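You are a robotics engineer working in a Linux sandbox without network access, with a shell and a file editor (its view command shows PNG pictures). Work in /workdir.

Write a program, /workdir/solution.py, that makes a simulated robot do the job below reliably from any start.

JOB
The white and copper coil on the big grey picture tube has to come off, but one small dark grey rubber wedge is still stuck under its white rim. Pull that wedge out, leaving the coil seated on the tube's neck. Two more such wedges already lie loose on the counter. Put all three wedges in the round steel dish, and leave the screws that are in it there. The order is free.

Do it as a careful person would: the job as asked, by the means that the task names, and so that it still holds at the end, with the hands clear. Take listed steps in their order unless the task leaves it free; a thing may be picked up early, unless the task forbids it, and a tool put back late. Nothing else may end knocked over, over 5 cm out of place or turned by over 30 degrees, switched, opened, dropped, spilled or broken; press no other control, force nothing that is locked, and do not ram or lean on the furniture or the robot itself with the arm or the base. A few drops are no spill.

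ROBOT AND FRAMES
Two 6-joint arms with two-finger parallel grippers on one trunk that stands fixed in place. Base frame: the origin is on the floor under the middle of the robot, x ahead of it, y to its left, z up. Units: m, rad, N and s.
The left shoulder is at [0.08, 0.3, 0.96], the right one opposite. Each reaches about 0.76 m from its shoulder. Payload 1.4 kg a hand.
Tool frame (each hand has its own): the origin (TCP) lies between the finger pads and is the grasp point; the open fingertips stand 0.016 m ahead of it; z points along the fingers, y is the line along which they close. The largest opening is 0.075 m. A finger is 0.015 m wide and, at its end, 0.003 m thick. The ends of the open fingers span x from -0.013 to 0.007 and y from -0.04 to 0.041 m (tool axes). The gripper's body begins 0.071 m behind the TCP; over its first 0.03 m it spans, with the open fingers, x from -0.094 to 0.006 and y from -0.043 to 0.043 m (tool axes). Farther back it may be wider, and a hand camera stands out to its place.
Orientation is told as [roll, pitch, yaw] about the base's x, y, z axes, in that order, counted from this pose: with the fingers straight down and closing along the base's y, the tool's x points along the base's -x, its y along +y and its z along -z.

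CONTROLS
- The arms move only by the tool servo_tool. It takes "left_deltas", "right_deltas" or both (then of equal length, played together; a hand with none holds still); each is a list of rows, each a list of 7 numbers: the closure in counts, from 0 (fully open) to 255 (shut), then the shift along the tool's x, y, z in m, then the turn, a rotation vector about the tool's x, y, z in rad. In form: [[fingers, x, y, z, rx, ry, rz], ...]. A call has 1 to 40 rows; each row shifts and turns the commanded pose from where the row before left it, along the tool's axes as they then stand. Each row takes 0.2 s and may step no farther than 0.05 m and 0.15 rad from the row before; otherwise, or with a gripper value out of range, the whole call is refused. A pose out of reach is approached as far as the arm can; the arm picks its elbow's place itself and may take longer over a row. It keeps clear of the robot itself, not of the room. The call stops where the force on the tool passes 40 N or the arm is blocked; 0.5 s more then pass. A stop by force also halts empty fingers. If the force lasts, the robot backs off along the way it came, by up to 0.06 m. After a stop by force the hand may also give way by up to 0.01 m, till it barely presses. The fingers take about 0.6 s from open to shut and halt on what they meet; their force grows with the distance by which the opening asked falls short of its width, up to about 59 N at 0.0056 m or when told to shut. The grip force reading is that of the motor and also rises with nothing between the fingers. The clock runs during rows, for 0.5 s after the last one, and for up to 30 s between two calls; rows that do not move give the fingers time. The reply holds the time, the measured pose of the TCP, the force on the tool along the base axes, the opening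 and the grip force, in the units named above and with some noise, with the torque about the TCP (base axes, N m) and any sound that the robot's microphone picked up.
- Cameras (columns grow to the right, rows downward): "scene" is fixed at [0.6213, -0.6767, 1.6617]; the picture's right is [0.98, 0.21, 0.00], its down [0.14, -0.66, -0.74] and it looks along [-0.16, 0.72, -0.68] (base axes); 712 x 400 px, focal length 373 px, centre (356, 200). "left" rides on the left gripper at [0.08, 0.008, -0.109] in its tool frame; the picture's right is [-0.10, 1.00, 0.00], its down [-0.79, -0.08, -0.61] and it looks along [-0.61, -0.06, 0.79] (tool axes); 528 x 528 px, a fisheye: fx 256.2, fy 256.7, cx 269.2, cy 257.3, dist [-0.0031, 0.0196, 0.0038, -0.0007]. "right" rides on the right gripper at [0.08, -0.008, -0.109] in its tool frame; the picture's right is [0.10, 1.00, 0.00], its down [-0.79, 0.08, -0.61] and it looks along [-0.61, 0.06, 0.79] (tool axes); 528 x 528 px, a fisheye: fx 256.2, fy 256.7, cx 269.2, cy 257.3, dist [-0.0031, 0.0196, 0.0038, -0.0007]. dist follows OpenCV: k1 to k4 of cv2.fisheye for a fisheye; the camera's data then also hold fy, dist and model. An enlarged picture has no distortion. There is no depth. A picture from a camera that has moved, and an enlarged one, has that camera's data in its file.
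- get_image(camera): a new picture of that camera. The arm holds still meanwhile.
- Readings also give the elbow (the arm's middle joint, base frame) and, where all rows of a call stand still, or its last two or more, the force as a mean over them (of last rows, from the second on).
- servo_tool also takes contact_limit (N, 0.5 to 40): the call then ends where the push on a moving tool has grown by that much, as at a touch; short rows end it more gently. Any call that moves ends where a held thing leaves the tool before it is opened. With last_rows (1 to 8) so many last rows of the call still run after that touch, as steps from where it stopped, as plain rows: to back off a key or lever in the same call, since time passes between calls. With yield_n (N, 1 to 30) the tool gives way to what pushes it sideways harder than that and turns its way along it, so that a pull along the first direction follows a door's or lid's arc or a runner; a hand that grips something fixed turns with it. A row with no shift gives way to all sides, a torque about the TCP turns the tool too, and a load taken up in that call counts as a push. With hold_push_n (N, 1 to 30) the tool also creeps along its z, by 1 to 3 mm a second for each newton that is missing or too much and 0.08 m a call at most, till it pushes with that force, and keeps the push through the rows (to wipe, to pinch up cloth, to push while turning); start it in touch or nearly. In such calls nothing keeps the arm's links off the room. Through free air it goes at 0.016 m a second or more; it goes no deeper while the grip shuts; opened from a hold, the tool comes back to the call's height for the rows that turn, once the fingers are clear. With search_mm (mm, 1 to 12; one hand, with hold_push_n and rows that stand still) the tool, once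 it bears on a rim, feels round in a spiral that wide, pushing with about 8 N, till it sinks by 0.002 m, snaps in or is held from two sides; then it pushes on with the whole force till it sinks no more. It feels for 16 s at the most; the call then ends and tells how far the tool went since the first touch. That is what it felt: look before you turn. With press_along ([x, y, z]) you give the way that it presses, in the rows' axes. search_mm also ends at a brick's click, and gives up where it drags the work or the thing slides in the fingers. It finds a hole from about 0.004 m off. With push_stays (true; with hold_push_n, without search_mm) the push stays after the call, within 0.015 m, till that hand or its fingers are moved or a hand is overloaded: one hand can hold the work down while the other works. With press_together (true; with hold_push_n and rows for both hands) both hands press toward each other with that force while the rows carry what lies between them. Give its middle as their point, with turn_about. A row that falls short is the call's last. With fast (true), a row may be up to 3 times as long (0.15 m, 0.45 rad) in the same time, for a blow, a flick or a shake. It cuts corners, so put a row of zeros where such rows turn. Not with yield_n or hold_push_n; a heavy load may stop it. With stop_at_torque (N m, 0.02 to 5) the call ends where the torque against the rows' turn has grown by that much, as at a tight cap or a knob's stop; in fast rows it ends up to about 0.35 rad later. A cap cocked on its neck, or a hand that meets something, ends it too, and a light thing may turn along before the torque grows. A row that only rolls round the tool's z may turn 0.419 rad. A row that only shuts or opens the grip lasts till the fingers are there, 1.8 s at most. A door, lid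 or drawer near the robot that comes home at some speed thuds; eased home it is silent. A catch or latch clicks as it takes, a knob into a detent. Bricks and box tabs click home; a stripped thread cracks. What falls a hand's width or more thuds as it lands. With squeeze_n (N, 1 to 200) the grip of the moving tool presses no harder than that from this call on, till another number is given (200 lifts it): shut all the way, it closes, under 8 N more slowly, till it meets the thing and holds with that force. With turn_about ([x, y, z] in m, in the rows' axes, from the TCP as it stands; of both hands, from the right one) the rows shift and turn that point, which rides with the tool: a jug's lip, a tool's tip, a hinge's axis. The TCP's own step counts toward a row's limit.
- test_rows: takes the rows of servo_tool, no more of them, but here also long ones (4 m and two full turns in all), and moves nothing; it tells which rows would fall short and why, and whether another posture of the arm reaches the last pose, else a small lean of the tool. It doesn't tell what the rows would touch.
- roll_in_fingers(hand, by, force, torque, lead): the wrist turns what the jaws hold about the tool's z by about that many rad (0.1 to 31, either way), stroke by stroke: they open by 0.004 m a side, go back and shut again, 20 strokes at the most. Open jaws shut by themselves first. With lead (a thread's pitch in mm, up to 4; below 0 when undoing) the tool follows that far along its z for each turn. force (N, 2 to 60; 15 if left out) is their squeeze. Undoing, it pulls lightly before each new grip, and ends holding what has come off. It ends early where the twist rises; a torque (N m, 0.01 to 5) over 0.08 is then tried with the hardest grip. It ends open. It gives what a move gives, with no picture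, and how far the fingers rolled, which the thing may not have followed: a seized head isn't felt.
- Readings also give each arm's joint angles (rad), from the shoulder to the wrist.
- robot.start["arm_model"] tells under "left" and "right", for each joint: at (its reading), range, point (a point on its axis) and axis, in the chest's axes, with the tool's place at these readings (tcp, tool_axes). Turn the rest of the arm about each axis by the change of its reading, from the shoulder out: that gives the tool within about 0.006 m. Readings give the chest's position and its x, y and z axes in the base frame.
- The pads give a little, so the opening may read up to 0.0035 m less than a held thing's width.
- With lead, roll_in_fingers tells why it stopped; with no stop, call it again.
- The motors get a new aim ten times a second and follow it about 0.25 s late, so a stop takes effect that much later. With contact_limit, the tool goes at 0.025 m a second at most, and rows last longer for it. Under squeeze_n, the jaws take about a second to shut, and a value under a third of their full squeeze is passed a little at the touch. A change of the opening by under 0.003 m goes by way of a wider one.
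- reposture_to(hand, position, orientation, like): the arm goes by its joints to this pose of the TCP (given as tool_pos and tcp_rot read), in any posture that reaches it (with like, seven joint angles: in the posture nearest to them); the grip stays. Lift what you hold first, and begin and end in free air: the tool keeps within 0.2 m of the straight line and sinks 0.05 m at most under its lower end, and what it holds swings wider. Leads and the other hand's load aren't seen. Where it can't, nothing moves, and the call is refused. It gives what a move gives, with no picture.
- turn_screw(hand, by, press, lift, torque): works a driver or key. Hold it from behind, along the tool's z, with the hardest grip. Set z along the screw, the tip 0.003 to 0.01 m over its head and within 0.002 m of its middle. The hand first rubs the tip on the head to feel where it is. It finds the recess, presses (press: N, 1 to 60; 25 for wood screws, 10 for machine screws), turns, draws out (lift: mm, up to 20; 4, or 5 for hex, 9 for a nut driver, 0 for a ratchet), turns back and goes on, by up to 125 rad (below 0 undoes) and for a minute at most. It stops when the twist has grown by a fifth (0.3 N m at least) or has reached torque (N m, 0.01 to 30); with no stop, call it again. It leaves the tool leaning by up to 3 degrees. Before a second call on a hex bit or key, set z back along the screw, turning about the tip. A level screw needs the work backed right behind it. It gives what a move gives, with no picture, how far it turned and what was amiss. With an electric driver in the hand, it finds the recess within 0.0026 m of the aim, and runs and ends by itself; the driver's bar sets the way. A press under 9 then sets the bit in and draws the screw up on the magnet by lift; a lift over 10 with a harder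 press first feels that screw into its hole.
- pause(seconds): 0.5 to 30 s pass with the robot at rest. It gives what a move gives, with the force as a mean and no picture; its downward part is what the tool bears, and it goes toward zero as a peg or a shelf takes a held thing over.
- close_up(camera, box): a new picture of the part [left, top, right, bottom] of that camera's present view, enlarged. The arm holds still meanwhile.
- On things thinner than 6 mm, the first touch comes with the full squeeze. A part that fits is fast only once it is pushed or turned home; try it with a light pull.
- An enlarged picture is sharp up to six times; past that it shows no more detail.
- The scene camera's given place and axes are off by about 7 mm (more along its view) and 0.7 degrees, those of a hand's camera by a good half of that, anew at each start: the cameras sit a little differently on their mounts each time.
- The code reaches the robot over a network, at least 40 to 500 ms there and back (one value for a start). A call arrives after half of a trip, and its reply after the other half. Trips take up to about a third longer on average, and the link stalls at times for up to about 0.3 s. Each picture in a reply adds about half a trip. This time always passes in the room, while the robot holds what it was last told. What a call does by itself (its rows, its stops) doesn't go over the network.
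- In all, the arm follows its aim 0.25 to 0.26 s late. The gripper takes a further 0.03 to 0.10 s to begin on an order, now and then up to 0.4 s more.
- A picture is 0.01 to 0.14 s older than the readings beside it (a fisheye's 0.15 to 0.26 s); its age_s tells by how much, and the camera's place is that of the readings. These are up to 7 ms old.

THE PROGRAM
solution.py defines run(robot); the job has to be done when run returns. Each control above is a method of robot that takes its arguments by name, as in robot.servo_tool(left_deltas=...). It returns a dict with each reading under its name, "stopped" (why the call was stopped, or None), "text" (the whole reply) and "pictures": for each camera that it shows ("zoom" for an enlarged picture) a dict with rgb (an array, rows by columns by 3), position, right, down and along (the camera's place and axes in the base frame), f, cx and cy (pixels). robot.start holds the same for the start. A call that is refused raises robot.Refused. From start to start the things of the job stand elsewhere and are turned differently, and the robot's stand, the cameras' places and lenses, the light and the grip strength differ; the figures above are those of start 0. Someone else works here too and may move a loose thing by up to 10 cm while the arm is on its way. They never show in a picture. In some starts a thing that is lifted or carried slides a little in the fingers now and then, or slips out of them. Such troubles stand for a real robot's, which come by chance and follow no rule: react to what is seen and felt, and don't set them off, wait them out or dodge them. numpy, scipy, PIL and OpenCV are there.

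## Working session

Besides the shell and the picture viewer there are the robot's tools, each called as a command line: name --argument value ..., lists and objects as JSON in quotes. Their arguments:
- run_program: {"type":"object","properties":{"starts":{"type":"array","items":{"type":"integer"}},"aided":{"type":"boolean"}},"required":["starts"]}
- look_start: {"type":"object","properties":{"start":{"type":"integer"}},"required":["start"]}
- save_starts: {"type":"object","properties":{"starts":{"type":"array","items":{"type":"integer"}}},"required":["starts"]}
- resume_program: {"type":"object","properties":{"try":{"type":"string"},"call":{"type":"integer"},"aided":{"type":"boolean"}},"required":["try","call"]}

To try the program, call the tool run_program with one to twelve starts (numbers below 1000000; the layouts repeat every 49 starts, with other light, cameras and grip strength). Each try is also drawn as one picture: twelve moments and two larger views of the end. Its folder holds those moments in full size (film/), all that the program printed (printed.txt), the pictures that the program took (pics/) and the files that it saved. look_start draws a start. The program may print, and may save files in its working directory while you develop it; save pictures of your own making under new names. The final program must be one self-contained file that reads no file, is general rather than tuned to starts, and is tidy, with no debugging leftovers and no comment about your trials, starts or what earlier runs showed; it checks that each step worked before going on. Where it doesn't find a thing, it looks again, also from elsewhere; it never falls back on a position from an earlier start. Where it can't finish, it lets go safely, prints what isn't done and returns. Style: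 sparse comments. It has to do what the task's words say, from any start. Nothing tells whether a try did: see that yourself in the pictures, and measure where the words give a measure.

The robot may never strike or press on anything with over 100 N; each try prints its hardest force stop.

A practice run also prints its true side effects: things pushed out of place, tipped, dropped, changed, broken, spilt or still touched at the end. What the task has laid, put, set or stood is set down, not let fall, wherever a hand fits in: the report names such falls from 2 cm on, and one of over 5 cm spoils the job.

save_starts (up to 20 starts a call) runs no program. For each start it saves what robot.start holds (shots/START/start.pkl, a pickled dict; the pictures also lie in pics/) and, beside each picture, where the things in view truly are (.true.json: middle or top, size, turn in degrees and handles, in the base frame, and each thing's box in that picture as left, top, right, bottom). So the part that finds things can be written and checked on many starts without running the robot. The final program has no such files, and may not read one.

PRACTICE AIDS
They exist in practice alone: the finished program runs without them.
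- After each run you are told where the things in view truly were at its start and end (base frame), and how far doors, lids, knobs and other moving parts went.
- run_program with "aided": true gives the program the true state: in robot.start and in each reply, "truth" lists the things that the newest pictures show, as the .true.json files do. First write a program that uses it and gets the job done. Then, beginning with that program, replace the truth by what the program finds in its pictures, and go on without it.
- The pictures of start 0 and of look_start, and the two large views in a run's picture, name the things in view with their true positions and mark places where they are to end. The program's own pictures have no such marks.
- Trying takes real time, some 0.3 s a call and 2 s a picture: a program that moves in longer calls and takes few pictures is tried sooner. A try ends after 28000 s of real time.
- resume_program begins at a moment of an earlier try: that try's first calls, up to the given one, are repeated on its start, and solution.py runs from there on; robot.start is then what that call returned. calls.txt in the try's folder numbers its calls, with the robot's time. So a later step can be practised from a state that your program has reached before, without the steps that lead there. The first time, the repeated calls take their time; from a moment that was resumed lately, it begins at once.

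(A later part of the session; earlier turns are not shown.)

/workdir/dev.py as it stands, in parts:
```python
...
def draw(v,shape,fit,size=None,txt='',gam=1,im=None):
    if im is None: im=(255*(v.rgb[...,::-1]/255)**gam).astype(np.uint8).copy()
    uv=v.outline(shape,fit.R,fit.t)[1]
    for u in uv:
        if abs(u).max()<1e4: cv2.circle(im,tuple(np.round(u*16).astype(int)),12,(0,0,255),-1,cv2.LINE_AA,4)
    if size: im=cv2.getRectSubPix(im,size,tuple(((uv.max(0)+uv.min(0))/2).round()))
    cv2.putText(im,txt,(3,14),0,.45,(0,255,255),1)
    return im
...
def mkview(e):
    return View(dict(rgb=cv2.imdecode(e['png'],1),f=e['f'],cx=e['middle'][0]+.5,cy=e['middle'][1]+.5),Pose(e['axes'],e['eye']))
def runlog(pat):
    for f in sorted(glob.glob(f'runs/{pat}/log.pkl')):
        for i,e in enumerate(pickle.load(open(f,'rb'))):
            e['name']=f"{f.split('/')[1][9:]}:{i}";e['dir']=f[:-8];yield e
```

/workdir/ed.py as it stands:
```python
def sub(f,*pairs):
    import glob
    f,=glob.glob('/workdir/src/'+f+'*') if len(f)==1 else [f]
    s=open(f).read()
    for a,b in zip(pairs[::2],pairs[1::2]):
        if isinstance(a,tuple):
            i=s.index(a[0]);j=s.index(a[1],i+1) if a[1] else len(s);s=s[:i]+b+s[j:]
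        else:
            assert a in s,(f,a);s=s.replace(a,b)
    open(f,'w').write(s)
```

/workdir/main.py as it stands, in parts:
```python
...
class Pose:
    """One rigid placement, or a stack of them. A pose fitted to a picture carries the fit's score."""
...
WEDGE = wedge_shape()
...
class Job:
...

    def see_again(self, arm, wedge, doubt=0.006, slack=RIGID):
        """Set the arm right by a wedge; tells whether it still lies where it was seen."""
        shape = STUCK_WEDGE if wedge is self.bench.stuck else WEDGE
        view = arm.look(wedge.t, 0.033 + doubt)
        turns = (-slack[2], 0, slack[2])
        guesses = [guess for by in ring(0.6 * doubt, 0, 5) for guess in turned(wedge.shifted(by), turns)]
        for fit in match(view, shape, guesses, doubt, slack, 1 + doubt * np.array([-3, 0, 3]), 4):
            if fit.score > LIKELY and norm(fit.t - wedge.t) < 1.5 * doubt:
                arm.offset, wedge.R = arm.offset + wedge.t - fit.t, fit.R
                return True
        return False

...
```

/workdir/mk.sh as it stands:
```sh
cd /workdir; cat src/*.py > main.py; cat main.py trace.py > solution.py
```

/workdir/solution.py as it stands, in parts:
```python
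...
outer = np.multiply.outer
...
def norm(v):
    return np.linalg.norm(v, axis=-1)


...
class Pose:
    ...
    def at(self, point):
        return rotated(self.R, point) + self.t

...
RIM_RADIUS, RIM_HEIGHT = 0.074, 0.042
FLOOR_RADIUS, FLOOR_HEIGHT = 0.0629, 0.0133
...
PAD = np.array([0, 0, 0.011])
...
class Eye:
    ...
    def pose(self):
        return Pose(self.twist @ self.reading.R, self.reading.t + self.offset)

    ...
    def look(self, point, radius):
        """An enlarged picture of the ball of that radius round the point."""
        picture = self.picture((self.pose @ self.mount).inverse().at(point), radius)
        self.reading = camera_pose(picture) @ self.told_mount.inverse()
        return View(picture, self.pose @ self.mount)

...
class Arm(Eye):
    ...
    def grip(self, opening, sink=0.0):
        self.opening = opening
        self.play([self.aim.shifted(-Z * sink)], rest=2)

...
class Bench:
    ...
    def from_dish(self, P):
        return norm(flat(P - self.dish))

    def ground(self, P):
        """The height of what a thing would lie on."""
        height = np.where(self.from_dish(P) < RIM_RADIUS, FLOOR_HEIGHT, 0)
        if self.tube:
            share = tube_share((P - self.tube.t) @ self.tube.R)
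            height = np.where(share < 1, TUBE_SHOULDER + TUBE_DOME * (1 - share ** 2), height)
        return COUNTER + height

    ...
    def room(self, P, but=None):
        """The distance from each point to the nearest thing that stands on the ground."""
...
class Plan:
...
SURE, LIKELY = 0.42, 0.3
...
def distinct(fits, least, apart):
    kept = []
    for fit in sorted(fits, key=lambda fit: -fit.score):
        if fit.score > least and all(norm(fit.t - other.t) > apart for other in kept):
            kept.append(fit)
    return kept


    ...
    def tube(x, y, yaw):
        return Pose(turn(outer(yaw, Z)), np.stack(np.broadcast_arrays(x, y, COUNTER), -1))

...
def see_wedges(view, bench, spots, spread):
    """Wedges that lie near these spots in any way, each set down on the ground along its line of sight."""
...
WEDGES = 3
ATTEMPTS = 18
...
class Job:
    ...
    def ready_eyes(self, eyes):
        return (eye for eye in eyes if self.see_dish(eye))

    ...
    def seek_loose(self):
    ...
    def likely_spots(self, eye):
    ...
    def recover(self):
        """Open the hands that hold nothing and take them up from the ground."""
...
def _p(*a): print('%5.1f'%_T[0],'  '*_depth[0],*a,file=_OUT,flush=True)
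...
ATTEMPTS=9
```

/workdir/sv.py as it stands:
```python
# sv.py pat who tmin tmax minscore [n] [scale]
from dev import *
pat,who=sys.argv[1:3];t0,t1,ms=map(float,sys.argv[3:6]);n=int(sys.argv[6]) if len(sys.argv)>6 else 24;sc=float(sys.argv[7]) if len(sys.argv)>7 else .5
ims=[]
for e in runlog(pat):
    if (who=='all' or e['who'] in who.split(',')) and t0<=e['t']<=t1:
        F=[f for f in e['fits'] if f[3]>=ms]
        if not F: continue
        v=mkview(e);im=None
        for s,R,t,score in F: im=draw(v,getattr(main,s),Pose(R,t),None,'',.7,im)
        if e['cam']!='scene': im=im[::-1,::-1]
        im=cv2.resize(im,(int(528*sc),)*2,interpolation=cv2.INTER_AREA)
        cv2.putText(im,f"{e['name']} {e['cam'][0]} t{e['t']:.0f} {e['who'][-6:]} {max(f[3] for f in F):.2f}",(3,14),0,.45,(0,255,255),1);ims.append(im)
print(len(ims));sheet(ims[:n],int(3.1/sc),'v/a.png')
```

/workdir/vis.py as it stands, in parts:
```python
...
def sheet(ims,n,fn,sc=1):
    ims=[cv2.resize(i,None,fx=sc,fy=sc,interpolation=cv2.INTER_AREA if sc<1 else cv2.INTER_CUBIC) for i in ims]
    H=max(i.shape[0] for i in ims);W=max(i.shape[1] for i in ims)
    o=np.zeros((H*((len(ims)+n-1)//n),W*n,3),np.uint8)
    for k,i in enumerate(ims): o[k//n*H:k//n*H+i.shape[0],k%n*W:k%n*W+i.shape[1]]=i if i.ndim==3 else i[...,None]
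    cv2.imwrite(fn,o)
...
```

run_program --starts '[3,20,7,8,9,10,11,12,13,14]'

```text
start 3: the program ran to its end; ended at 305 s after 130 calls; force stops 0; side effects: none; picture: runs/019_start3/film.png
truly, at the start (base frame, m): rubber wedge middle [0.651, 0.269, 1.05], turned -167.0 degrees; steel parts dish middle [0.52, -0.01, 0.921], turned -90.0 degrees; rubber wedge middle [0.678, -0.093, 0.907], turned 61.0 degrees; rubber wedge middle [0.641, -0.149, 0.906], turned -1.0 degrees; enamel mug middle [0.52, -0.405, 0.94], turned -180.0 degrees; tube screw middle [0.52, -0.036, 0.925], turned -90.0 degrees; tube screw middle [0.497, 0.003, 0.925], turned -10.0 degrees; stove kettle middle [0.545, -0.555, 1.012], turned 180.0 degrees; water bottle middle [0.64, -0.405, 1.006], turned -90.0 degrees; kettle lid middle [0.528, -0.555, 1.037], turned 180.0 degrees; tube screw middle [0.543, 0.003, 0.925], turned -50.0 degrees; picture tube middle [0.766, 0.3, 1.066], turned -60.0 degrees
truly, at the end (base frame, m): rubber wedge middle [0.491, -0.036, 0.921], turned 113.0 degrees; steel parts dish middle [0.522, -0.011, 0.921], turned -89.0 degrees; rubber wedge middle [0.522, 0.03, 0.921], turned 6.0 degrees; rubber wedge middle [0.559, -0.034, 0.92], turned 56.0 degrees; tube screw middle [0.521, -0.037, 0.925], turned -89.0 degrees; tube screw middle [0.499, 0.002, 0.925], turned -9.0 degrees; lid middle [0.64, -0.405, 1.11], turned -90.0 degrees; tube screw middle [0.544, 0.003, 0.925], turned -49.0 degrees; enamel mug middle [0.52, -0.405, 0.94], turned -180.0 degrees; deflection yoke middle [0.74, 0.29, 1.11], turned -60.0 degrees; water bottle middle [0.64, -0.405, 1.006], turned -90.0 degrees; picture tube middle [0.766, 0.3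, 1.066], turned -60.0 degrees; kettle lid middle [0.528, -0.555, 1.037], turned 180.0 degrees; degaussing lead middle [0.779, 0.351, 1.006]; stove kettle middle [0.545, -0.555, 1.012], turned 180.0 degrees
truly, parts that move: yoke clamp screw turns from 0 (shut) to 1080 (open) degrees: 0 at the start, 0 to 0 on the way, -0 at the end
Setback: what the hand goes for is no longer where it was seen.
All three wedges are in the dish.
t 304.8 pics 69 cpu 50

start 20: the program ran to its end; ended at 226 s after 117 calls; force stops 0; side effects: none; picture: runs/019_start20/film.png
truly, at the start (base frame, m): rubber wedge middle [0.701, 0.269, 1.05], turned -167.0 degrees; steel parts dish middle [0.57, -0.01, 0.921], turned -90.0 degrees; rubber wedge middle [0.715, -0.204, 0.907], turned -106.0 degrees; rubber wedge middle [0.7, -0.141, 0.906], turned 3.0 degrees; enamel mug middle [0.57, -0.405, 0.94], turned -180.0 degrees; tube screw middle [0.57, -0.036, 0.925], turned -90.0 degrees; water bottle middle [0.69, -0.405, 1.006], turned -90.0 degrees; stove kettle middle [0.595, -0.555, 1.012], turned 180.0 degrees; tube screw middle [0.547, 0.003, 0.925], turned -10.0 degrees; kettle lid middle [0.578, -0.555, 1.037], turned 180.0 degrees; tube screw middle [0.593, 0.003, 0.925], turned -50.0 degrees; lid middle [0.69, -0.405, 1.11], turned -90.0 degrees; picture tube middle [0.816, 0.3, 1.066], turned -60.0 degrees; deflection yoke middle [0.79, 0.29, 1.11], turned -60.0 degrees
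truly, at the end (base frame, m): rubber wedge middle [0.542, -0.037, 0.921], turned 111.0 degrees; steel parts dish middle [0.57, -0.01, 0.921], turned -90.0 degrees; rubber wedge middle [0.578, 0.03, 0.921], turned -176.0 degrees; rubber wedge middle [0.609, -0.033, 0.92], turned 50.0 degrees; lid middle [0.69, -0.405, 1.11], turned -90.0 degrees; enamel mug middle [0.57, -0.405, 0.94], turned -180.0 degrees; tube screw middle [0.57, -0.036, 0.925], turned -90.0 degrees; kettle lid middle [0.578, -0.555, 1.037], turned 180.0 degrees; water bottle middle [0.69, -0.405, 1.006], turned -90.0 degrees; tube screw middle [0.548, 0.003, 0.925], turned -10.0 degrees; deflection yoke middle [0.79, 0.29, 1.11], turned -60.0 degrees; tube screw middle [0.593, 0.003, 0.925], turned -50.0 degrees
truly, parts that move: yoke clamp screw turns from 0 (shut) to 1080 (open) degrees: 0 at the start, 0 to 0 on the way, 0 at the end
All three wedges are in the dish.
t 226.2 pics 65 cpu 47

start 7: the program ran to its end; ended at 231 s after 113 calls; force stops 0; side effects: none; picture: runs/019_start7/film.png
truly, at the start (base frame, m): rubber wedge middle [0.651, 0.219, 1.05], turned -167.0 degrees; steel parts dish middle [0.52, -0.06, 0.921], turned -90.0 degrees; rubber wedge middle [0.672, -0.131, 0.907], turned 90.0 degrees; rubber wedge middle [0.601, -0.208, 0.906], turned 119.0 degrees; enamel mug middle [0.52, -0.455, 0.94], turned -180.0 degrees; tube screw middle [0.52, -0.086, 0.925], turned -90.0 degrees; tube screw middle [0.497, -0.047, 0.925], turned -10.0 degrees; tube screw middle [0.543, -0.047, 0.925], turned -50.0 degrees; water bottle middle [0.64, -0.455, 1.006], turned -90.0 degrees; stove kettle middle [0.545, -0.605, 1.012], turned 180.0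 degrees; kettle lid middle [0.528, -0.605, 1.037], turned 180.0 degrees; lid middle [0.64, -0.455, 1.11], turned -90.0 degrees; picture tube middle [0.766, 0.25, 1.066], turned -60.0 degrees
truly, at the end (base frame, m): rubber wedge middle [0.533, -0.02, 0.921], turned 171.0 degrees; steel parts dish middle [0.52, -0.06, 0.921], turned -90.0 degrees; rubber wedge middle [0.485, -0.072, 0.921], turned -45.0 degrees; rubber wedge middle [0.559, -0.077, 0.92], turned -122.0 degrees; lid middle [0.64, -0.455, 1.11], turned -90.0 degrees; tube screw middle [0.52, -0.086, 0.925], turned -90.0 degrees; tube screw middle [0.498, -0.047, 0.925], turned -10.0 degrees; yoke clamp screw middle [0.745, 0.215, 1.159], turned to 0.0 degrees (shut 0.0, open 1080.0); enamel mug middle [0.52, -0.455, 0.94], turned -180.0 degrees; deflection yoke middle [0.74, 0.24, 1.11], turned -60.0 degrees; tube screw middle [0.543, -0.047, 0.925], turned -50.0 degrees; water bottle middle [0.64, -0.455, 1.006], turned -90.0 degrees; kettle lid middle [0.528, -0.605, 1.037], turned 180.0 degrees
truly, parts that move: yoke clamp screw turns from 0 (shut) to 1080 (open) degrees: 0 at the start, 0 to 0 on the way, 0 at the end
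All three wedges are in the dish.
t 231.3 pics 59 cpu 44

start 8: the program ran to its end; ended at 246 s after 113 calls; force stops 0; side effects: none; picture: runs/019_start8/film.png
truly, at the start (base frame, m): rubber wedge middle [0.651, 0.169, 1.05], turned -167.0 degrees; steel parts dish middle [0.52, -0.11, 0.921], turned -90.0 degrees; rubber wedge middle [0.56, -0.216, 0.907], turned -15.0 degrees; rubber wedge middle [0.552, -0.305, 0.906], turned 41.0 degrees; tube screw middle [0.52, -0.136, 0.925], turned -90.0 degrees; tube screw middle [0.497, -0.097, 0.925], turned -10.0 degrees; enamel mug middle [0.52, -0.505, 0.94], turned -180.0 degrees; tube screw middle [0.543, -0.097, 0.925], turned -50.0 degrees; water bottle middle [0.64, -0.505, 1.006], turned -90.0 degrees; stove kettle middle [0.545, -0.655, 1.012], turned 180.0 degrees
truly, at the end (base frame, m): rubber wedge middle [0.492, -0.139, 0.921], turned 99.0 degrees; steel parts dish middle [0.521, -0.11, 0.921], turned -89.0 degrees; rubber wedge middle [0.553, -0.137, 0.921], turned 63.0 degrees; rubber wedge middle [0.521, -0.071, 0.92], turned 3.0 degrees; tube screw middle [0.521, -0.136, 0.925], turned -90.0 degrees; tube screw middle [0.498, -0.098, 0.925], turned -10.0 degrees; tube screw middle [0.543, -0.097, 0.925], turned -49.0 degrees; lid middle [0.64, -0.505, 1.11], turned -90.0 degrees; deflection yoke middle [0.74, 0.19, 1.11], turned -60.0 degrees; enamel mug middle [0.52, -0.505, 0.94], turned -180.0 degrees; water bottle middle [0.64, -0.505, 1.006], turned -90.0 degrees
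truly, parts that move: yoke clamp screw turns from 0 (shut) to 1080 (open) degrees: 0 at the start, 0 to 0 on the way, 0 at the end
All three wedges are in the dish.
t 246.1 pics 62 cpu 45

start 9: the program ran to its end; ended at 229 s after 121 calls; force stops 0; side effects: none; picture: runs/019_start9/film.png
truly, at the start (base frame, m): rubber wedge middle [0.651, 0.219, 1.05], turned -167.0 degrees; steel parts dish middle [0.52, -0.06, 0.921], turned -90.0 degrees; rubber wedge middle [0.678, -0.16, 0.907], turned 81.0 degrees; rubber wedge middle [0.574, -0.323, 0.906], turned 71.0 degrees; enamel mug middle [0.52, -0.455, 0.94], turned -180.0 degrees; tube screw middle [0.52, -0.086, 0.925], turned -90.0 degrees; tube screw middle [0.497, -0.047, 0.925], turned -10.0 degrees; tube screw middle [0.543, -0.047, 0.925], turned -50.0 degrees; water bottle middle [0.64, -0.455, 1.006], turned -90.0 degrees; stove kettle middle [0.545, -0.605, 1.012], turned 180.0 degrees; kettle lid middle [0.528, -0.605, 1.037], turned 180.0 degrees; lid middle [0.64, -0.455, 1.11], turned -90.0 degrees; picture tube middle [0.766, 0.25, 1.066], turned -60.0 degrees
truly, at the end (base frame, m): rubber wedge middle [0.491, -0.089, 0.921], turned 125.0 degrees; steel parts dish middle [0.52, -0.06, 0.921], turned -90.0 degrees; rubber wedge middle [0.555, -0.084, 0.921], turned 62.0 degrees; rubber wedge middle [0.525, -0.021, 0.92], turned -177.0 degrees; lid middle [0.64, -0.455, 1.11], turned -90.0 degrees; tube screw middle [0.52, -0.086, 0.925], turned -90.0 degrees; yoke clamp screw middle [0.745, 0.215, 1.159], turned to 0.0 degrees (shut 0.0, open 1080.0); tube screw middle [0.498, -0.047, 0.925], turned -10.0 degrees; enamel mug middle [0.52, -0.455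, 0.94], turned -180.0 degrees; deflection yoke middle [0.74, 0.24, 1.11], turned -60.0 degrees; tube screw middle [0.543, -0.047, 0.925], turned -50.0 degrees; water bottle middle [0.64, -0.455, 1.006], turned -90.0 degrees; kettle lid middle [0.528, -0.605, 1.037], turned 180.0 degrees; picture tube middle [0.766, 0.25, 1.066], turned -60.0 degrees
truly, parts that move: yoke clamp screw turns from 0 (shut) to 1080 (open) degrees: 0 at the start, 0 to 0 on the way, 0 at the end
All three wedges are in the dish.
t 229.3 pics 66 cpu 49

start 10: the program ran to its end; ended at 234 s after 117 calls; force stops 0; side effects: none; picture: runs/019_start10/film.png
truly, at the start (base frame, m): rubber wedge middle [0.651, 0.169, 1.05], turned -167.0 degrees; steel parts dish middle [0.52, -0.11, 0.921], turned -90.0 degrees; rubber wedge middle [0.629, -0.168, 0.907], turned 111.0 degrees; rubber wedge middle [0.502, -0.304, 0.906], turned 64.0 degrees; tube screw middle [0.52, -0.136, 0.925], turned -90.0 degrees; tube screw middle [0.497, -0.097, 0.925], turned -10.0 degrees; enamel mug middle [0.52, -0.505, 0.94], turned -180.0 degrees; tube screw middle [0.543, -0.097, 0.925], turned -50.0 degrees; water bottle middle [0.64, -0.505, 1.006], turned -90.0 degrees; stove kettle middle [0.545, -0.655, 1.012], turned 180.0 degrees; kettle lid middle [0.528, -0.655, 1.037], turned 180.0 degrees
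truly, at the end (base frame, m): rubber wedge middle [0.493, -0.139, 0.921], turned 97.0 degrees; steel parts dish middle [0.52, -0.11, 0.921], turned -89.0 degrees; rubber wedge middle [0.55, -0.126, 0.921], turned 60.0 degrees; rubber wedge middle [0.516, -0.071, 0.92], turned 4.0 degrees; tube screw middle [0.52, -0.137, 0.925], turned -89.0 degrees; tube screw middle [0.497, -0.101, 0.925], turned -11.0 degrees; tube screw middle [0.542, -0.098, 0.925], turned -50.0 degrees; lid middle [0.64, -0.505, 1.11], turned -90.0 degrees; yoke clamp screw middle [0.745, 0.165, 1.159], turned to 0.0 degrees (shut 0.0, open 1080.0); deflection yoke middle [0.74, 0.19, 1.11], turned -60.0 degrees; enamel mug middle [0.52, -0.505, 0.94], turned -180.0 degrees; water bottle middle [0.64, -0.505, 1.006], turned -90.0 degrees
truly, parts that move: yoke clamp screw turns from 0 (shut) to 1080 (open) degrees: 0 at the start, 0 to 0 on the way, 0 at the end
All three wedges are in the dish.
t 234.0 pics 65 cpu 47

start 11: the program ran to its end; ended at 227 s after 114 calls; force stops 0; side effects: none; picture: runs/019_start11/film.png
truly, at the start (base frame, m): rubber wedge middle [0.651, 0.219, 1.05], turned -167.0 degrees; steel parts dish middle [0.52, -0.06, 0.921], turned -90.0 degrees; rubber wedge middle [0.627, -0.158, 0.907], turned -95.0 degrees; rubber wedge middle [0.578, -0.282, 0.906], turned -139.0 degrees; enamel mug middle [0.52, -0.455, 0.94], turned -180.0 degrees; tube screw middle [0.52, -0.086, 0.925], turned -90.0 degrees; tube screw middle [0.497, -0.047, 0.925], turned -10.0 degrees; tube screw middle [0.543, -0.047, 0.925], turned -50.0 degrees; water bottle middle [0.64, -0.455, 1.006], turned -90.0 degrees; stove kettle middle [0.545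, -0.605, 1.012], turned 180.0 degrees; kettle lid middle [0.528, -0.605, 1.037], turned 180.0 degrees; lid middle [0.64, -0.455, 1.11], turned -90.0 degrees; picture tube middle [0.766, 0.25, 1.066], turned -60.0 degrees
truly, at the end (base frame, m): rubber wedge middle [0.488, -0.083, 0.921], turned 99.0 degrees; steel parts dish middle [0.52, -0.06, 0.921], turned -90.0 degrees; rubber wedge middle [0.53, -0.018, 0.921], turned -172.0 degrees; rubber wedge middle [0.559, -0.079, 0.92], turned -129.0 degrees; lid middle [0.64, -0.455, 1.11], turned -90.0 degrees; tube screw middle [0.52, -0.086, 0.925], turned -90.0 degrees; enamel mug middle [0.52, -0.455, 0.94], turned -180.0 degrees; tube screw middle [0.497, -0.047, 0.925], turned -10.0 degrees; deflection yoke middle [0.74, 0.24, 1.11], turned -60.0 degrees; tube screw middle [0.542, -0.047, 0.925], turned -50.0 degrees; water bottle middle [0.64, -0.455, 1.006], turned -90.0 degrees; kettle lid middle [0.528, -0.605, 1.037], turned 180.0 degrees; picture tube middle [0.766, 0.25, 1.066], turned -60.0 degrees
truly, parts that move: yoke clamp screw turns from 0 (shut) to 1080 (open) degrees: 0 at the start, 0 to 0 on the way, 0 at the end
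All three wedges are in the dish.
t 226.9 pics 63 cpu 44

start 12: the program ran to its end; ended at 319 s after 154 calls; force stops 0; side effects: none; picture: runs/019_start12/film.png
truly, at the start (base frame, m): rubber wedge middle [0.601, 0.169, 1.05], turned -167.0 degrees; steel parts dish middle [0.47, -0.11, 0.921], turned -90.0 degrees; rubber wedge middle [0.558, -0.241, 0.907], turned -92.0 degrees; rubber wedge middle [0.531, -0.378, 0.906], turned -22.0 degrees; tube screw middle [0.47, -0.136, 0.925], turned -90.0 degrees; tube screw middle [0.447, -0.097, 0.925], turned -10.0 degrees; enamel mug middle [0.47, -0.505, 0.94], turned -180.0 degrees; tube screw middle [0.493, -0.097, 0.925], turned -50.0 degrees; water bottle middle [0.59, -0.505, 1.006], turned -90.0 degrees; picture tube middle [0.716, 0.2, 1.066], turned -60.0 degrees; stove kettle middle [0.495, -0.655, 1.012], turned 180.0 degrees; lid middle [0.59, -0.505, 1.11], turned -90.0 degrees; kettle lid middle [0.478, -0.655, 1.037], turned 180.0 degrees; degaussing lead middle [0.729, 0.251, 1.006]
truly, at the end (base frame, m): rubber wedge middle [0.443, -0.142, 0.921], turned 123.0 degrees; steel parts dish middle [0.47, -0.11, 0.921], turned -90.0 degrees; rubber wedge middle [0.511, -0.122, 0.921], turned -123.0 degrees; rubber wedge middle [0.471, -0.068, 0.92], turned 4.0 degrees; lid middle [0.59, -0.505, 1.11], turned -90.0 degrees; enamel mug middle [0.47, -0.505, 0.94], turned -180.0 degrees; water bottle middle [0.59, -0.505, 1.006], turned -90.0 degrees; tube screw middle [0.47, -0.136, 0.925], turned -90.0 degrees; deflection yoke middle [0.69, 0.19, 1.11], turned -60.0 degrees; tube screw middle [0.448, -0.098, 0.925], turned -10.0 degrees; kettle lid middle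 [0.478, -0.658, 1.037], turned -178.0 degrees; tube screw middle [0.493, -0.097, 0.925], turned -50.0 degrees; stove kettle middle [0.495, -0.658, 1.012], turned -178.0 degrees; degaussing lead middle [0.729, 0.251, 1.006]; picture tube middle [0.716, 0.2, 1.066], turned -60.0 degrees
truly, parts that move: yoke clamp screw turns from 0 (shut) to 1080 (open) degrees: 0 at the start, 0 to 0 on the way, 0 at the end
Setback: what the hand goes for is no longer where it was seen.
Setback: the wedge is no longer where it was seen.
All three wedges are in the dish.
t 318.9 pics 86 cpu 60

start 13: the program ran to its end; ended at 211 s after 111 calls; force stops 0; side effects: none; picture: runs/019_start13/film.png
truly, at the start (base frame, m): rubber wedge middle [0.651, 0.219, 1.05], turned -167.0 degrees; steel parts dish middle [0.52, -0.06, 0.921], turned -90.0 degrees; rubber wedge middle [0.629, -0.146, 0.907], turned -162.0 degrees; rubber wedge middle [0.48, -0.203, 0.906], turned 143.0 degrees; enamel mug middle [0.52, -0.455, 0.94], turned -180.0 degrees; tube screw middle [0.52, -0.086, 0.925], turned -90.0 degrees; tube screw middle [0.497, -0.047, 0.925], turned -10.0 degrees; tube screw middle [0.543, -0.047, 0.925], turned -50.0 degrees; water bottle middle [0.64, -0.455, 1.006], turned -90.0 degrees; stove kettle middle [0.545, -0.605, 1.012], turned 180.0 degrees; lid middle [0.64, -0.455, 1.11], turned -90.0 degrees; picture tube middle [0.766, 0.25, 1.066], turned -60.0 degrees
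truly, at the end (base frame, m): rubber wedge middle [0.493, -0.089, 0.921], turned 121.0 degrees; steel parts dish middle [0.521, -0.06, 0.921], turned -90.0 degrees; rubber wedge middle [0.56, -0.078, 0.921], turned -129.0 degrees; rubber wedge middle [0.526, -0.019, 0.92], turned -171.0 degrees; lid middle [0.64, -0.455, 1.11], turned -90.0 degrees; tube screw middle [0.521, -0.086, 0.925], turned -90.0 degrees; tube screw middle [0.498, -0.047, 0.925], turned -10.0 degrees; deflection yoke middle [0.74, 0.24, 1.11], turned -60.0 degrees; enamel mug middle [0.52, -0.455, 0.94], turned -180.0 degrees; tube screw middle [0.543, -0.047, 0.925], turned -50.0 degrees; water bottle middle [0.64, -0.455, 1.006], turned -90.0 degrees; kettle lid middle [0.528, -0.605, 1.037], turned 180.0 degrees; picture tube middle [0.766, 0.25, 1.066], turned -60.0 degrees
truly, parts that move: yoke clamp screw turns from 0 (shut) to 1080 (open) degrees: 0 at the start, 0 to 0 on the way, 0 at the end
All three wedges are in the dish.
t 211.3 pics 60 cpu 44

start 14: the program ran to its end; ended at 218 s after 119 calls; force stops 0; side effects: none; picture: runs/019_start14/film.png
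truly, at the start (base frame, m): rubber wedge middle [0.651, 0.169, 1.05], turned -167.0 degrees; steel parts dish middle [0.52, -0.11, 0.921], turned -90.0 degrees; rubber wedge middle [0.554, -0.218, 0.907], turned -174.0 degrees; rubber wedge middle [0.682, -0.256, 0.906], turned 170.0 degrees; tube screw middle [0.52, -0.136, 0.925], turned -90.0 degrees; tube screw middle [0.497, -0.097, 0.925], turned -10.0 degrees; enamel mug middle [0.52, -0.505, 0.94], turned -180.0 degrees; tube screw middle [0.543, -0.097, 0.925], turned -50.0 degrees; water bottle middle [0.64, -0.505, 1.006], turned -90.0 degrees; stove kettle middle [0.545, -0.655, 1.012], turned 180.0 degrees; kettle lid middle [0.528, -0.655, 1.037], turned 180.0 degrees
truly, at the end (base frame, m): rubber wedge middle [0.494, -0.139, 0.921], turned 96.0 degrees; steel parts dish middle [0.52, -0.11, 0.921], turned -90.0 degrees; rubber wedge middle [0.56, -0.126, 0.921], turned -119.0 degrees; rubber wedge middle [0.521, -0.072, 0.92], turned -177.0 degrees; tube screw middle [0.521, -0.136, 0.925], turned -91.0 degrees; tube screw middle [0.497, -0.097, 0.925], turned -10.0 degrees; tube screw middle [0.542, -0.097, 0.925], turned -50.0 degrees; lid middle [0.64, -0.505, 1.11], turned -90.0 degrees; yoke clamp screw middle [0.745, 0.165, 1.159], turned to 0.0 degrees (shut 0.0, open 1080.0); deflection yoke middle [0.74, 0.19, 1.11], turned -60.0 degrees; enamel mug middle [0.52, -0.505, 0.94], turned -180.0 degrees; water bottle middle [0.64, -0.505, 1.006], turned -90.0 degrees
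truly, parts that move: yoke clamp screw turns from 0 (shut) to 1080 (open) degrees: 0 at the start, 0 to 0 on the way, 0 at the end
All three wedges are in the dish.
t 218.1 pics 67 cpu 48
```

```bash
cd /workdir; cp main.py best2.py; grep -B5 -A1 TROUBLE runs/019_start3/trace.txt | cut -c1-170; echo; awk '$1>150' runs/019_start12/trace.txt | grep -vE "see_round|see_screws|see_dish_again|see_wedges -> \[\]" | cut -c1-170 | head -64; python sv.py '019_start[31]*' see_again 0 400 0 0 .5 >/dev/null 2>&1; python - <<'E'
from dev import *
ims=[]
for pat,t0 in(('019_start3',0),('019_start12',150)):
  L=[e for e in runlog(pat) if e['who']=='see_again' and e['t']>t0]
  for e in (L if t0 else L[3:9]):
        s,R,t,sc=e['fits'][0];im=draw(mkview(e),WEDGE,Pose(R,t),None,'',.7)[::-1,::-1].copy();cv2.putText(im,e['name']+' t%.0f %.2f'%(e['t'],sc),(3,24),0,.8,(0,255,255),2);ims.append(im)
sheet(ims,6,'v/a.png',.5)
E
```

```text
146.9    play right pad [ 0.628 -0.137  0.965] [ 0. 37.  1.] lag [ 2.  3. -3.] F [-2.7, -0.4, -0.7] gap 43.2
146.9    see_again 0.53 offset [-16.   7. -17.] pad-w [-7.  0. 61.]
146.9    touch_down  right <[ 0.624 -0.134  0.916] [ 180.   34. -180.] 0.00>  0.004
150.4      play right pad [ 0.629 -0.135  0.941] [-0. 37.  1.] lag [ 1.  1. -5.] F [-10.6, -3.6, -3.9] gap 43.2
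150.4      see_again 0.00 offset [-16.   7. -17.] pad-w [ 2. -0. 36.]
150.4      TROUBLE touch_down what the hand goes for is no longer where it was seen
153.1  play right pad [ 0.631 -0.135  0.942] [-0. 37.  1.] lag [-1.  1. -6.] F [0.9, 0.1, 1.7] gap 52.0

153.4  play left pad [0.416 0.173 1.166] [-0. 44. -0.] lag [ 2. -3. -4.] F [-1.7, 2.6, -1.0] gap 74.6
153.4  seek_loose 
153.4    anchor right 0.74 twist [ 1.  -2.4  0.8] offset [2. 6. 5.]
153.4    dark_spots -> [[ 0.815 -0.22   0.906] [ 0.615 -0.175  0.906] [ 0.753 -0.055  0.906] [ 0.508 -0.037  0.906] [0.64  0.115 1.054]]
153.4    see_wedges -> [<[ 0.617 -0.172  0.907] [-83.  -0.   0.] 0.64>]
153.4    dark_spots -> [[ 0.815 -0.22   0.906] [ 0.47  -0.55   0.906] [ 0.555 -0.375  0.906] [ 0.75  -0.545  0.906] [ 0.543 -0.565  0.906]]
153.4    see_wedges -> [<[ 0.48  -0.56   0.909] [120.   0. -90.] 0.45>]
153.4  fetch  <[ 0.48  -0.56   0.909] [120.   0. -90.] 0.45>
153.4    plan_grasp right -> plan(right cost 6.7 pad [ 0.481 -0.561  0.908] [-81.  10.   6.] open 37 room 7.2 el 0.44 None)
153.4    plan_grasp right -> plan(right cost 14.9 pad [ 0.479 -0.56   0.907] [44. 49. -0.] open 66 room 0.2 el 0.67 None)
170.0    play right pad [ 0.481 -0.559  1.029] [-79.  20.  16.] lag [ 0. -2. -6.] F [-0.5, 0.9, 1.0] gap 37.1
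172.2    play right pad [ 0.482 -0.558  0.989] [-80.  15.  11.] lag [ -1.  -3. -25.] F [3.6, -0.3, 7.5] gap 36.7
172.2    see_again 0.28 offset [2. 6. 5.] pad-w [  1. -78.  -2.]
172.2    TROUBLE fetch the wedge is no longer where it was seen
174.2  play right pad [ 0.481 -0.554  0.98 ] [-80.  14.  11.] lag [ -0.  -8. -17.] F [-2.0, 2.4, 3.0] gap 45.9
175.5  play left pad [0.416 0.172 1.165] [-0. 44. -0.] lag [ 2. -2. -3.] F [-0.8, 1.1, -1.1] gap 74.6
177.3  play right pad [ 0.483 -0.552  1.005] [-79.  16.  14.] lag [-2. -2.  5.] F [8.4, -5.5, 3.7] gap 74.9
187.0  play right pad [ 0.378 -0.329  1.191] [19. 48.  0.] lag [-1.  2.  2.] F [2.1, -1.1, 2.0] gap 74.9
194.8  play left pad [0.379 0.329 1.192] [-20.  48.  -0.] lag [-1. -2.  1.] F [2.2, -0.9, 2.9] gap 74.6
194.8  seek_loose 
194.8    anchor right 0.67 twist [ 0.1 -2.2 -1.3] offset [ 2. -0.  3.]
194.8    dark_spots -> [[ 0.61  -0.182  0.906] [0.658 0.093 1.056] [ 0.805 -0.01   0.987] [0.63  0.138 1.053] [ 0.493 -0.035  0.906] [ 0.558 -0.037  0.906]]
194.8    see_wedges -> [<[ 0.613 -0.176  0.907] [-85.   0.   0.] 0.55>]
194.8    see_wedges -> [<[ 0.553 -0.035  0.907] [-132.    0.   -0.] 0.31>]
194.8    dark_spots -> [[ 0.805 -0.23   0.906] [ 0.47  -0.55   0.906] [ 0.54  -0.377  0.906] [ 0.845 -0.457  0.906] [ 0.655 -0.5    0.906] [ 0.848 -0.392  0.906]]
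194.8    see_wedges -> [<[ 0.467 -0.545  0.907] [ -33.    0. -180.] 0.38>]
194.8    see_wedges -> [<[ 0.532 -0.373  0.907] [-22.   0.   0.] 0.57>]
194.8  fetch  <[ 0.532 -0.373  0.907] [-22.   0.   0.] 0.57>
194.8    plan_grasp right -> plan(right cost 0.0 pad [ 0.536 -0.375  0.907] [-22.  32.  -0.] open 43 room 37.5 el 1.26 None)
210.5    play right pad [ 0.535 -0.375  0.967] [-22.  32.   0.] lag [ 1.  0. -5.] F [-3.0, -0.6, 0.9] gap 43.0
210.5    see_again 0.53 offset [3. 2. 3.] pad-w [ 2.  2. 61.]
210.5    touch_down  right <[ 0.531 -0.372  0.916] [ 158.   32. -180.] 0.00>  0.004
213.2      play right pad [ 0.536 -0.374  0.943] [-22.  32.   0.] lag [ 0. -1. -6.] F [0.1, -1.1, 1.6] gap 43.0
213.2      see_again 0.54 offset [4. 3. 3.] pad-w [ 3.  2. 37.]
216.8      play right pad [ 0.538 -0.373  0.906] [-22.  33.   0.] lag [ -1.  -2. -11.] F [2.9, 0.9, 6.1] gap 43.0
216.8      see_again 0.52 offset [2. 4. 6.] pad-w [2. 2. 2.]
218.5    play right pad [ 0.536 -0.373  0.907] [-22.  33.  -0.] lag [ -2.  -1. -15.] F [0.3, 1.4, 5.9] gap 17.3
220.6    play right pad [ 0.534 -0.372  0.933] [-22.  32.  -0.] lag [ 2. -1. 10.] F [-0.8, -0.5, -2.5] gap 17.3
223.3  play right pad [ 0.533 -0.372  0.981] [-22.  31.  -1.] lag [ 1. -1.  6.] F [-2.6, -0.5, -3.1] gap 17.3
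224.6  play left pad [0.379 0.329 1.192] [-20.  48.  -0.] lag [-1. -2.  1.] F [1.4, 0.4, 1.6] gap 74.6
224.6  stow  right
224.6    plan_placing right -> plan(right cost 1.6 pad [ 0.478 -0.067  0.923] [ 2. 29.  3.] open 26 room 7.9 el 1.16 None)
232.1    play right pad [ 0.478 -0.069  0.98 ] [ 2. 29.  3.] lag [-0.  2. -2.] F [-0.9, -1.3, -0.7] gap 17.3
232.1    anchor right 0.58 twist [ 0.9 -1.9 -1.1] offset [3. 7. 3.]
232.1    touch_down  right <[ 0.472 -0.068  0.932] [-180.   29.  177.] 0.00>  0.012
234.8      play right pad [ 0.477 -0.067  0.952] [ 2. 29.  3.] lag [ 0. -0.  1.] F [2.8, 1.5, 1.3] gap 17.3
238.0      play right pad [ 0.479 -0.066  0.922] [ 2. 30.  3.] lag [ -1.  -2. -11.] F [2.0, 1.0, 4.6] gap 17.3
239.8    play right pad [ 0.481 -0.066  0.922] [ 2. 30.  4.] lag [ -2.  -2. -11.] F [2.5, 1.7, 3.0] gap 26.2
242.5    play right pad [ 0.48  -0.066  0.974] [ 2. 30.  3.] lag [0. 0. 3.] F [1.8, 1.3, 0.1] gap 26.2
242.5    inspect_dish  right
246.5      play right pad [ 0.477 -0.105  1.021] [25. 34.  0.] lag [-0. -2.  4.] F [4.3, 3.1, 1.6] gap 26.2
246.5      anchor right 0.69 twist [ 0.5 -2.3 -1. ] offset [1. 8. 4.]
246.5      see_wedges -> [<[ 0.449 -0.138  0.92 ] [121.   0.  -0.] 0.66> <[ 0.48  -0.065  0.92 ] [ 2. -0.  0.] 0.41>]
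259.5  play right pad [ 0.379 -0.328  1.191] [20. 48. -0.] lag [-2.  1.  1.] F [0.4, 1.3, -0.5] gap 75.2
259.5  seek_loose 
259.5    anchor right 0.65 twist [ 0.  -2.2 -1.7] offset [-0.  2.  3.]
259.5    dark_spots -> [[ 0.61  -0.182  0.906] [0.66  0.09  1.056] [0.758 0.115 1.058] [ 0.813 -0.01   0.985] [ 0.558 -0.037  0.906] [0.803 0.058 1.028]]
259.5    see_wedges -> [<[ 0.612 -0.178  0.907] [-86.  -0.   0.] 0.55>]
259.5  fetch  <[ 0.612 -0.178  0.907] [-86.  -0.   0.] 0.55>
259.5    plan_grasp right -> plan(right cost 3.0 pad [ 0.613 -0.182  0.91 ] [75. 42. -8.] open 43 room 23.0 el 0.38 None)
271.0    play right pad [ 0.611 -0.184  0.969] [ 74.  44. -13.] lag [ 1.  3. -5.] F [-5.3, -1.1, -1.1] gap 42.9
271.0    see_again 0.57 offset [1. 1. 1.] pad-w [ 7. -0. 62.]
271.0    touch_down  right <[ 0.61  -0.188  0.918] [ -98.   41. -169.] 0.00>  0.004
273.6      play right pad [ 0.614 -0.182  0.945] [ 75.  43. -10.] lag [-1.  1. -6.] F [2.3, -0.5, 2.8] gap 42.9
```

View /workdir/v/a.png

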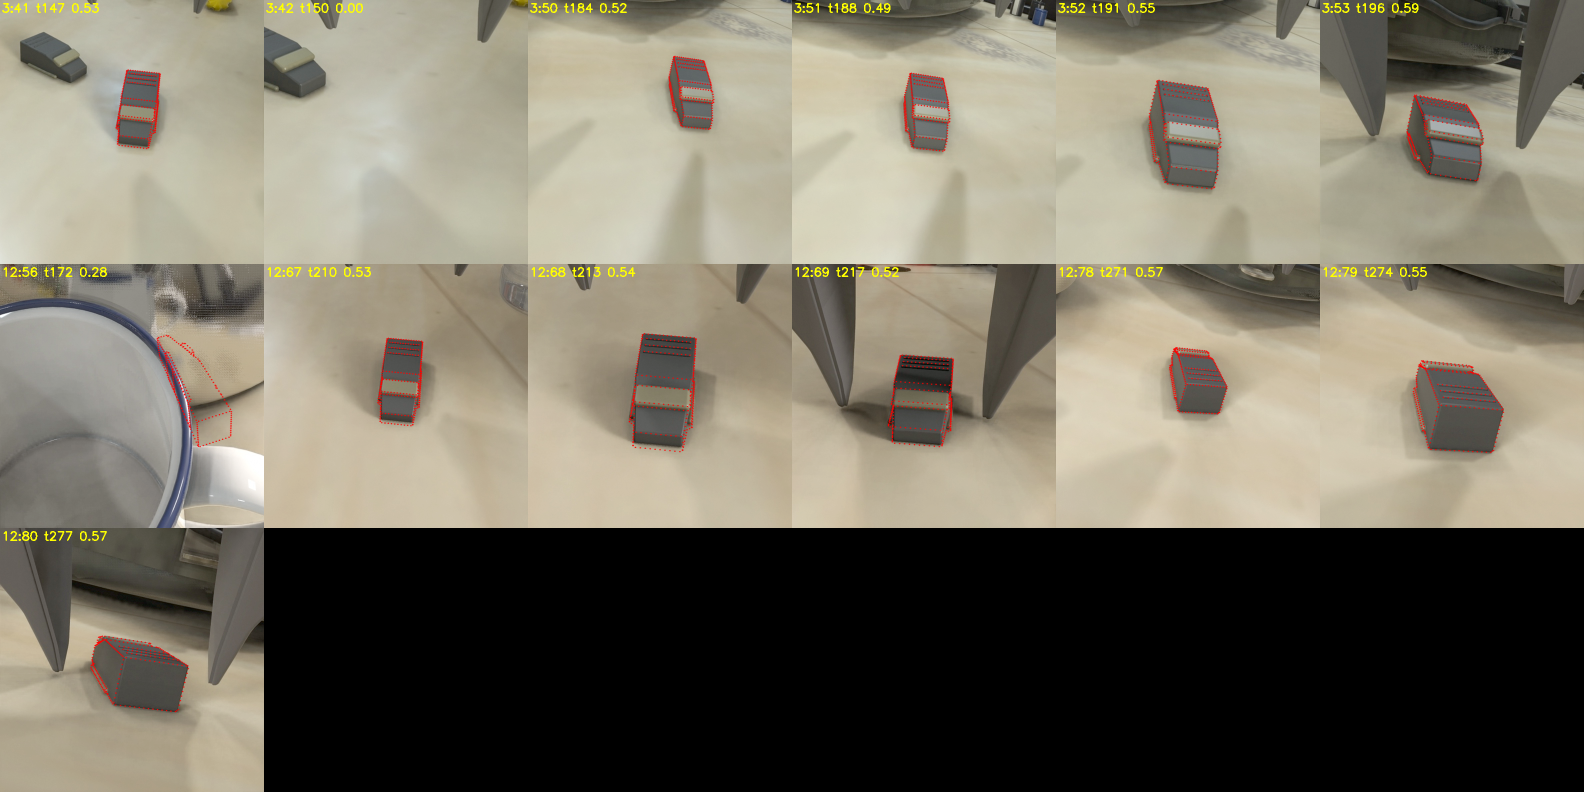

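```bash
cd /workdir && cat > s14.py <<'E'
from dev import *
A=[]
for e in runlog(sys.argv[1]):
    if e['who']=='see_wedges' and len(e['fits'])==1: A.append(e) if e['fits'][0][3]>.3 else None
A.sort(key=lambda e:e['fits'][0][3]);print(len(A),[round(float(e['fits'][0][3]),2) for e in A])
ims=[]
for e in [e for e in A if e['fits'][0][3]>float(sys.argv[2])][:32]:
    s,R,t,sc=e['fits'][0];im=draw(mkview(e),WEDGE,Pose(R,t),(300,300),'',.7)[::-1,::-1].copy();cv2.putText(im,e['name']+' %s %.2f'%(e['cam'][0],sc),(3,24),0,.8,(0,255,255),2);ims.append(im)
sheet(ims,8,'v/a.png',.64)
E
python s14.py '01[789]*' .31
```

```text
89 [0.31, 0.32, 0.36, 0.37, 0.38, 0.41, 0.43, 0.45, 0.51, 0.52, 0.52, 0.52, 0.52, 0.53, 0.53, 0.53, 0.53, 0.53, 0.53, 0.54, 0.54, 0.54, 0.54, 0.55, 0.55, 0.55, 0.55, 0.56, 0.56, 0.56, 0.56, 0.57, 0.57, 0.57, 0.57, 0.57, 0.57, 0.57, 0.57, 0.57, 0.57, 0.57, 0.57, 0.58, 0.58, 0.58, 0.58, 0.58, 0.58, 0.58, 0.59, 0.59, 0.59, 0.59, 0.59, 0.6, 0.6, 0.61, 0.61, 0.61, 0.61, 0.61, 0.62, 0.62, 0.62, 0.62, 0.62, 0.63, 0.63, 0.63, 0.63, 0.63, 0.63, 0.63, 0.63, 0.63, 0.64, 0.64, 0.64, 0.65, 0.65, 0.65, 0.66, 0.66, 0.66, 0.66, 0.66, 0.66, 0.66]
```

View /workdir/v/a.png

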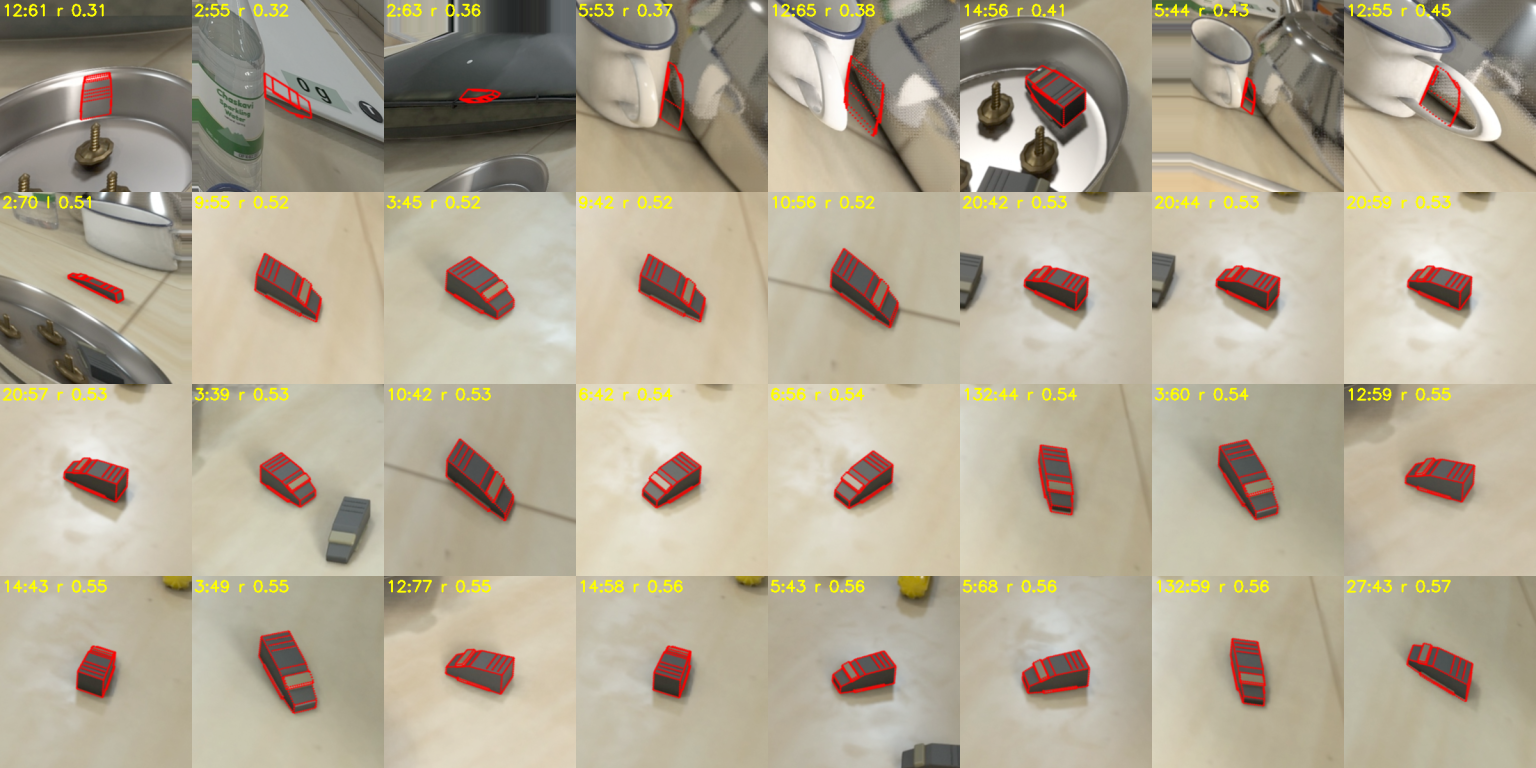

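```bash
cd /workdir && cat > e.py <<'E'
from ed import sub
sub('g','SURE, LIKELY = 0.42, 0.3','PLAIN, SURE, LIKELY = 0.48, 0.42, 0.3',
'''    in_the_open = (bench.room(spots) > 0) & (bench.from_dish(spots) > RIM_RADIUS)
''','''    sight_lines = spots + outer(np.linspace(0, 0.5, 30), view.eye - spots)
    in_the_open = (bench.room(sight_lines).min(0) > 0) & (bench.from_dish(spots) > RIM_RADIUS)
''',
'def upright(','''def alike(one, other):
    return norm(one.t - other.t) < 0.02 and abs(one.R @ X @ other.R @ X) > 0.9


def upright(''')
sub('h','[area], 0.48)','[area], PLAIN)',
'''        if bench.stuck:
            bench.tube.t''','''        if bench.stuck and not self.setbacks:
            bench.tube.t''',
('    def seek_loose','    def likely_spots'),'''    def seek_loose(self):
        """Look for the wedges that are still missing; a doubtful sighting counts once a second camera agrees."""
        bench = self.bench
        bench.loose, sightings = [], []
        wanted = WEDGES - min(self.placed, len(bench.stowed)) - bool(bench.stuck)
        for eye in self.ready_eyes(self.eyes if wanted > 0 else []):
            earlier = distinct(sightings, LIKELY, 0.02)
            for spot in chain([wedge.t for wedge in earlier], self.likely_spots(eye)):
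                for wedge in see_wedges(eye.look(spot, 0.05), bench, spot[None], 0.03):
                    if bench.from_dish(wedge.t) < FLOOR_RADIUS or bench.stuck and alike(wedge, bench.stuck):
                        continue
                    sightings.append(wedge)
                    if wedge.score > PLAIN or any(alike(wedge, other) for other in earlier):
                        bench.loose = distinct([*bench.loose, wedge], LIKELY, 0.02)
                if len(bench.loose) >= wanted:
                    return

''',
'''take them up from the ground."""
''','''take them up from the ground."""
        self.setbacks += 1
''',
'''            if job.setbacks:
                job.recover()
''','',
'''            job.setbacks += 1
''','''            with suppress(*troubles):
                job.recover()
''',
'''            job.recover()
            if arm.held:''','''            if arm.held:''')
sub('a','import product','import chain, product')
E
python e.py; cat > drop.py <<'E'
import random as _rnd
_play=Arm.play;_drops=[0]
def _dplay(arm,poses,rest=0):
    fr=[_sys._getframe(i).f_code.co_name for i in (1,2,3)]
    if arm.held and 'travel' in fr and len(poses)>12 and _drops[0]<_NDROP and (_drops[0]==0)==(arm.name=='left'):
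        _drops[0]+=1;k=int(len(poses)*_rnd.uniform(0,.8))
        _play(arm,poses[:k],1);h=arm.held;arm.held=None;_p('DROP',arm.pose.at(PAD));print('test drop at',arm.pose.at(PAD));arm.grip(.035);arm.held=h;arm.grip(0)
    return _play(arm,poses,rest)
Arm.play=_dplay;_NDROP=2;ATTEMPTS=11
E
sh mk.sh; cat drop.py >> solution.py
```

```text
(no output)
```

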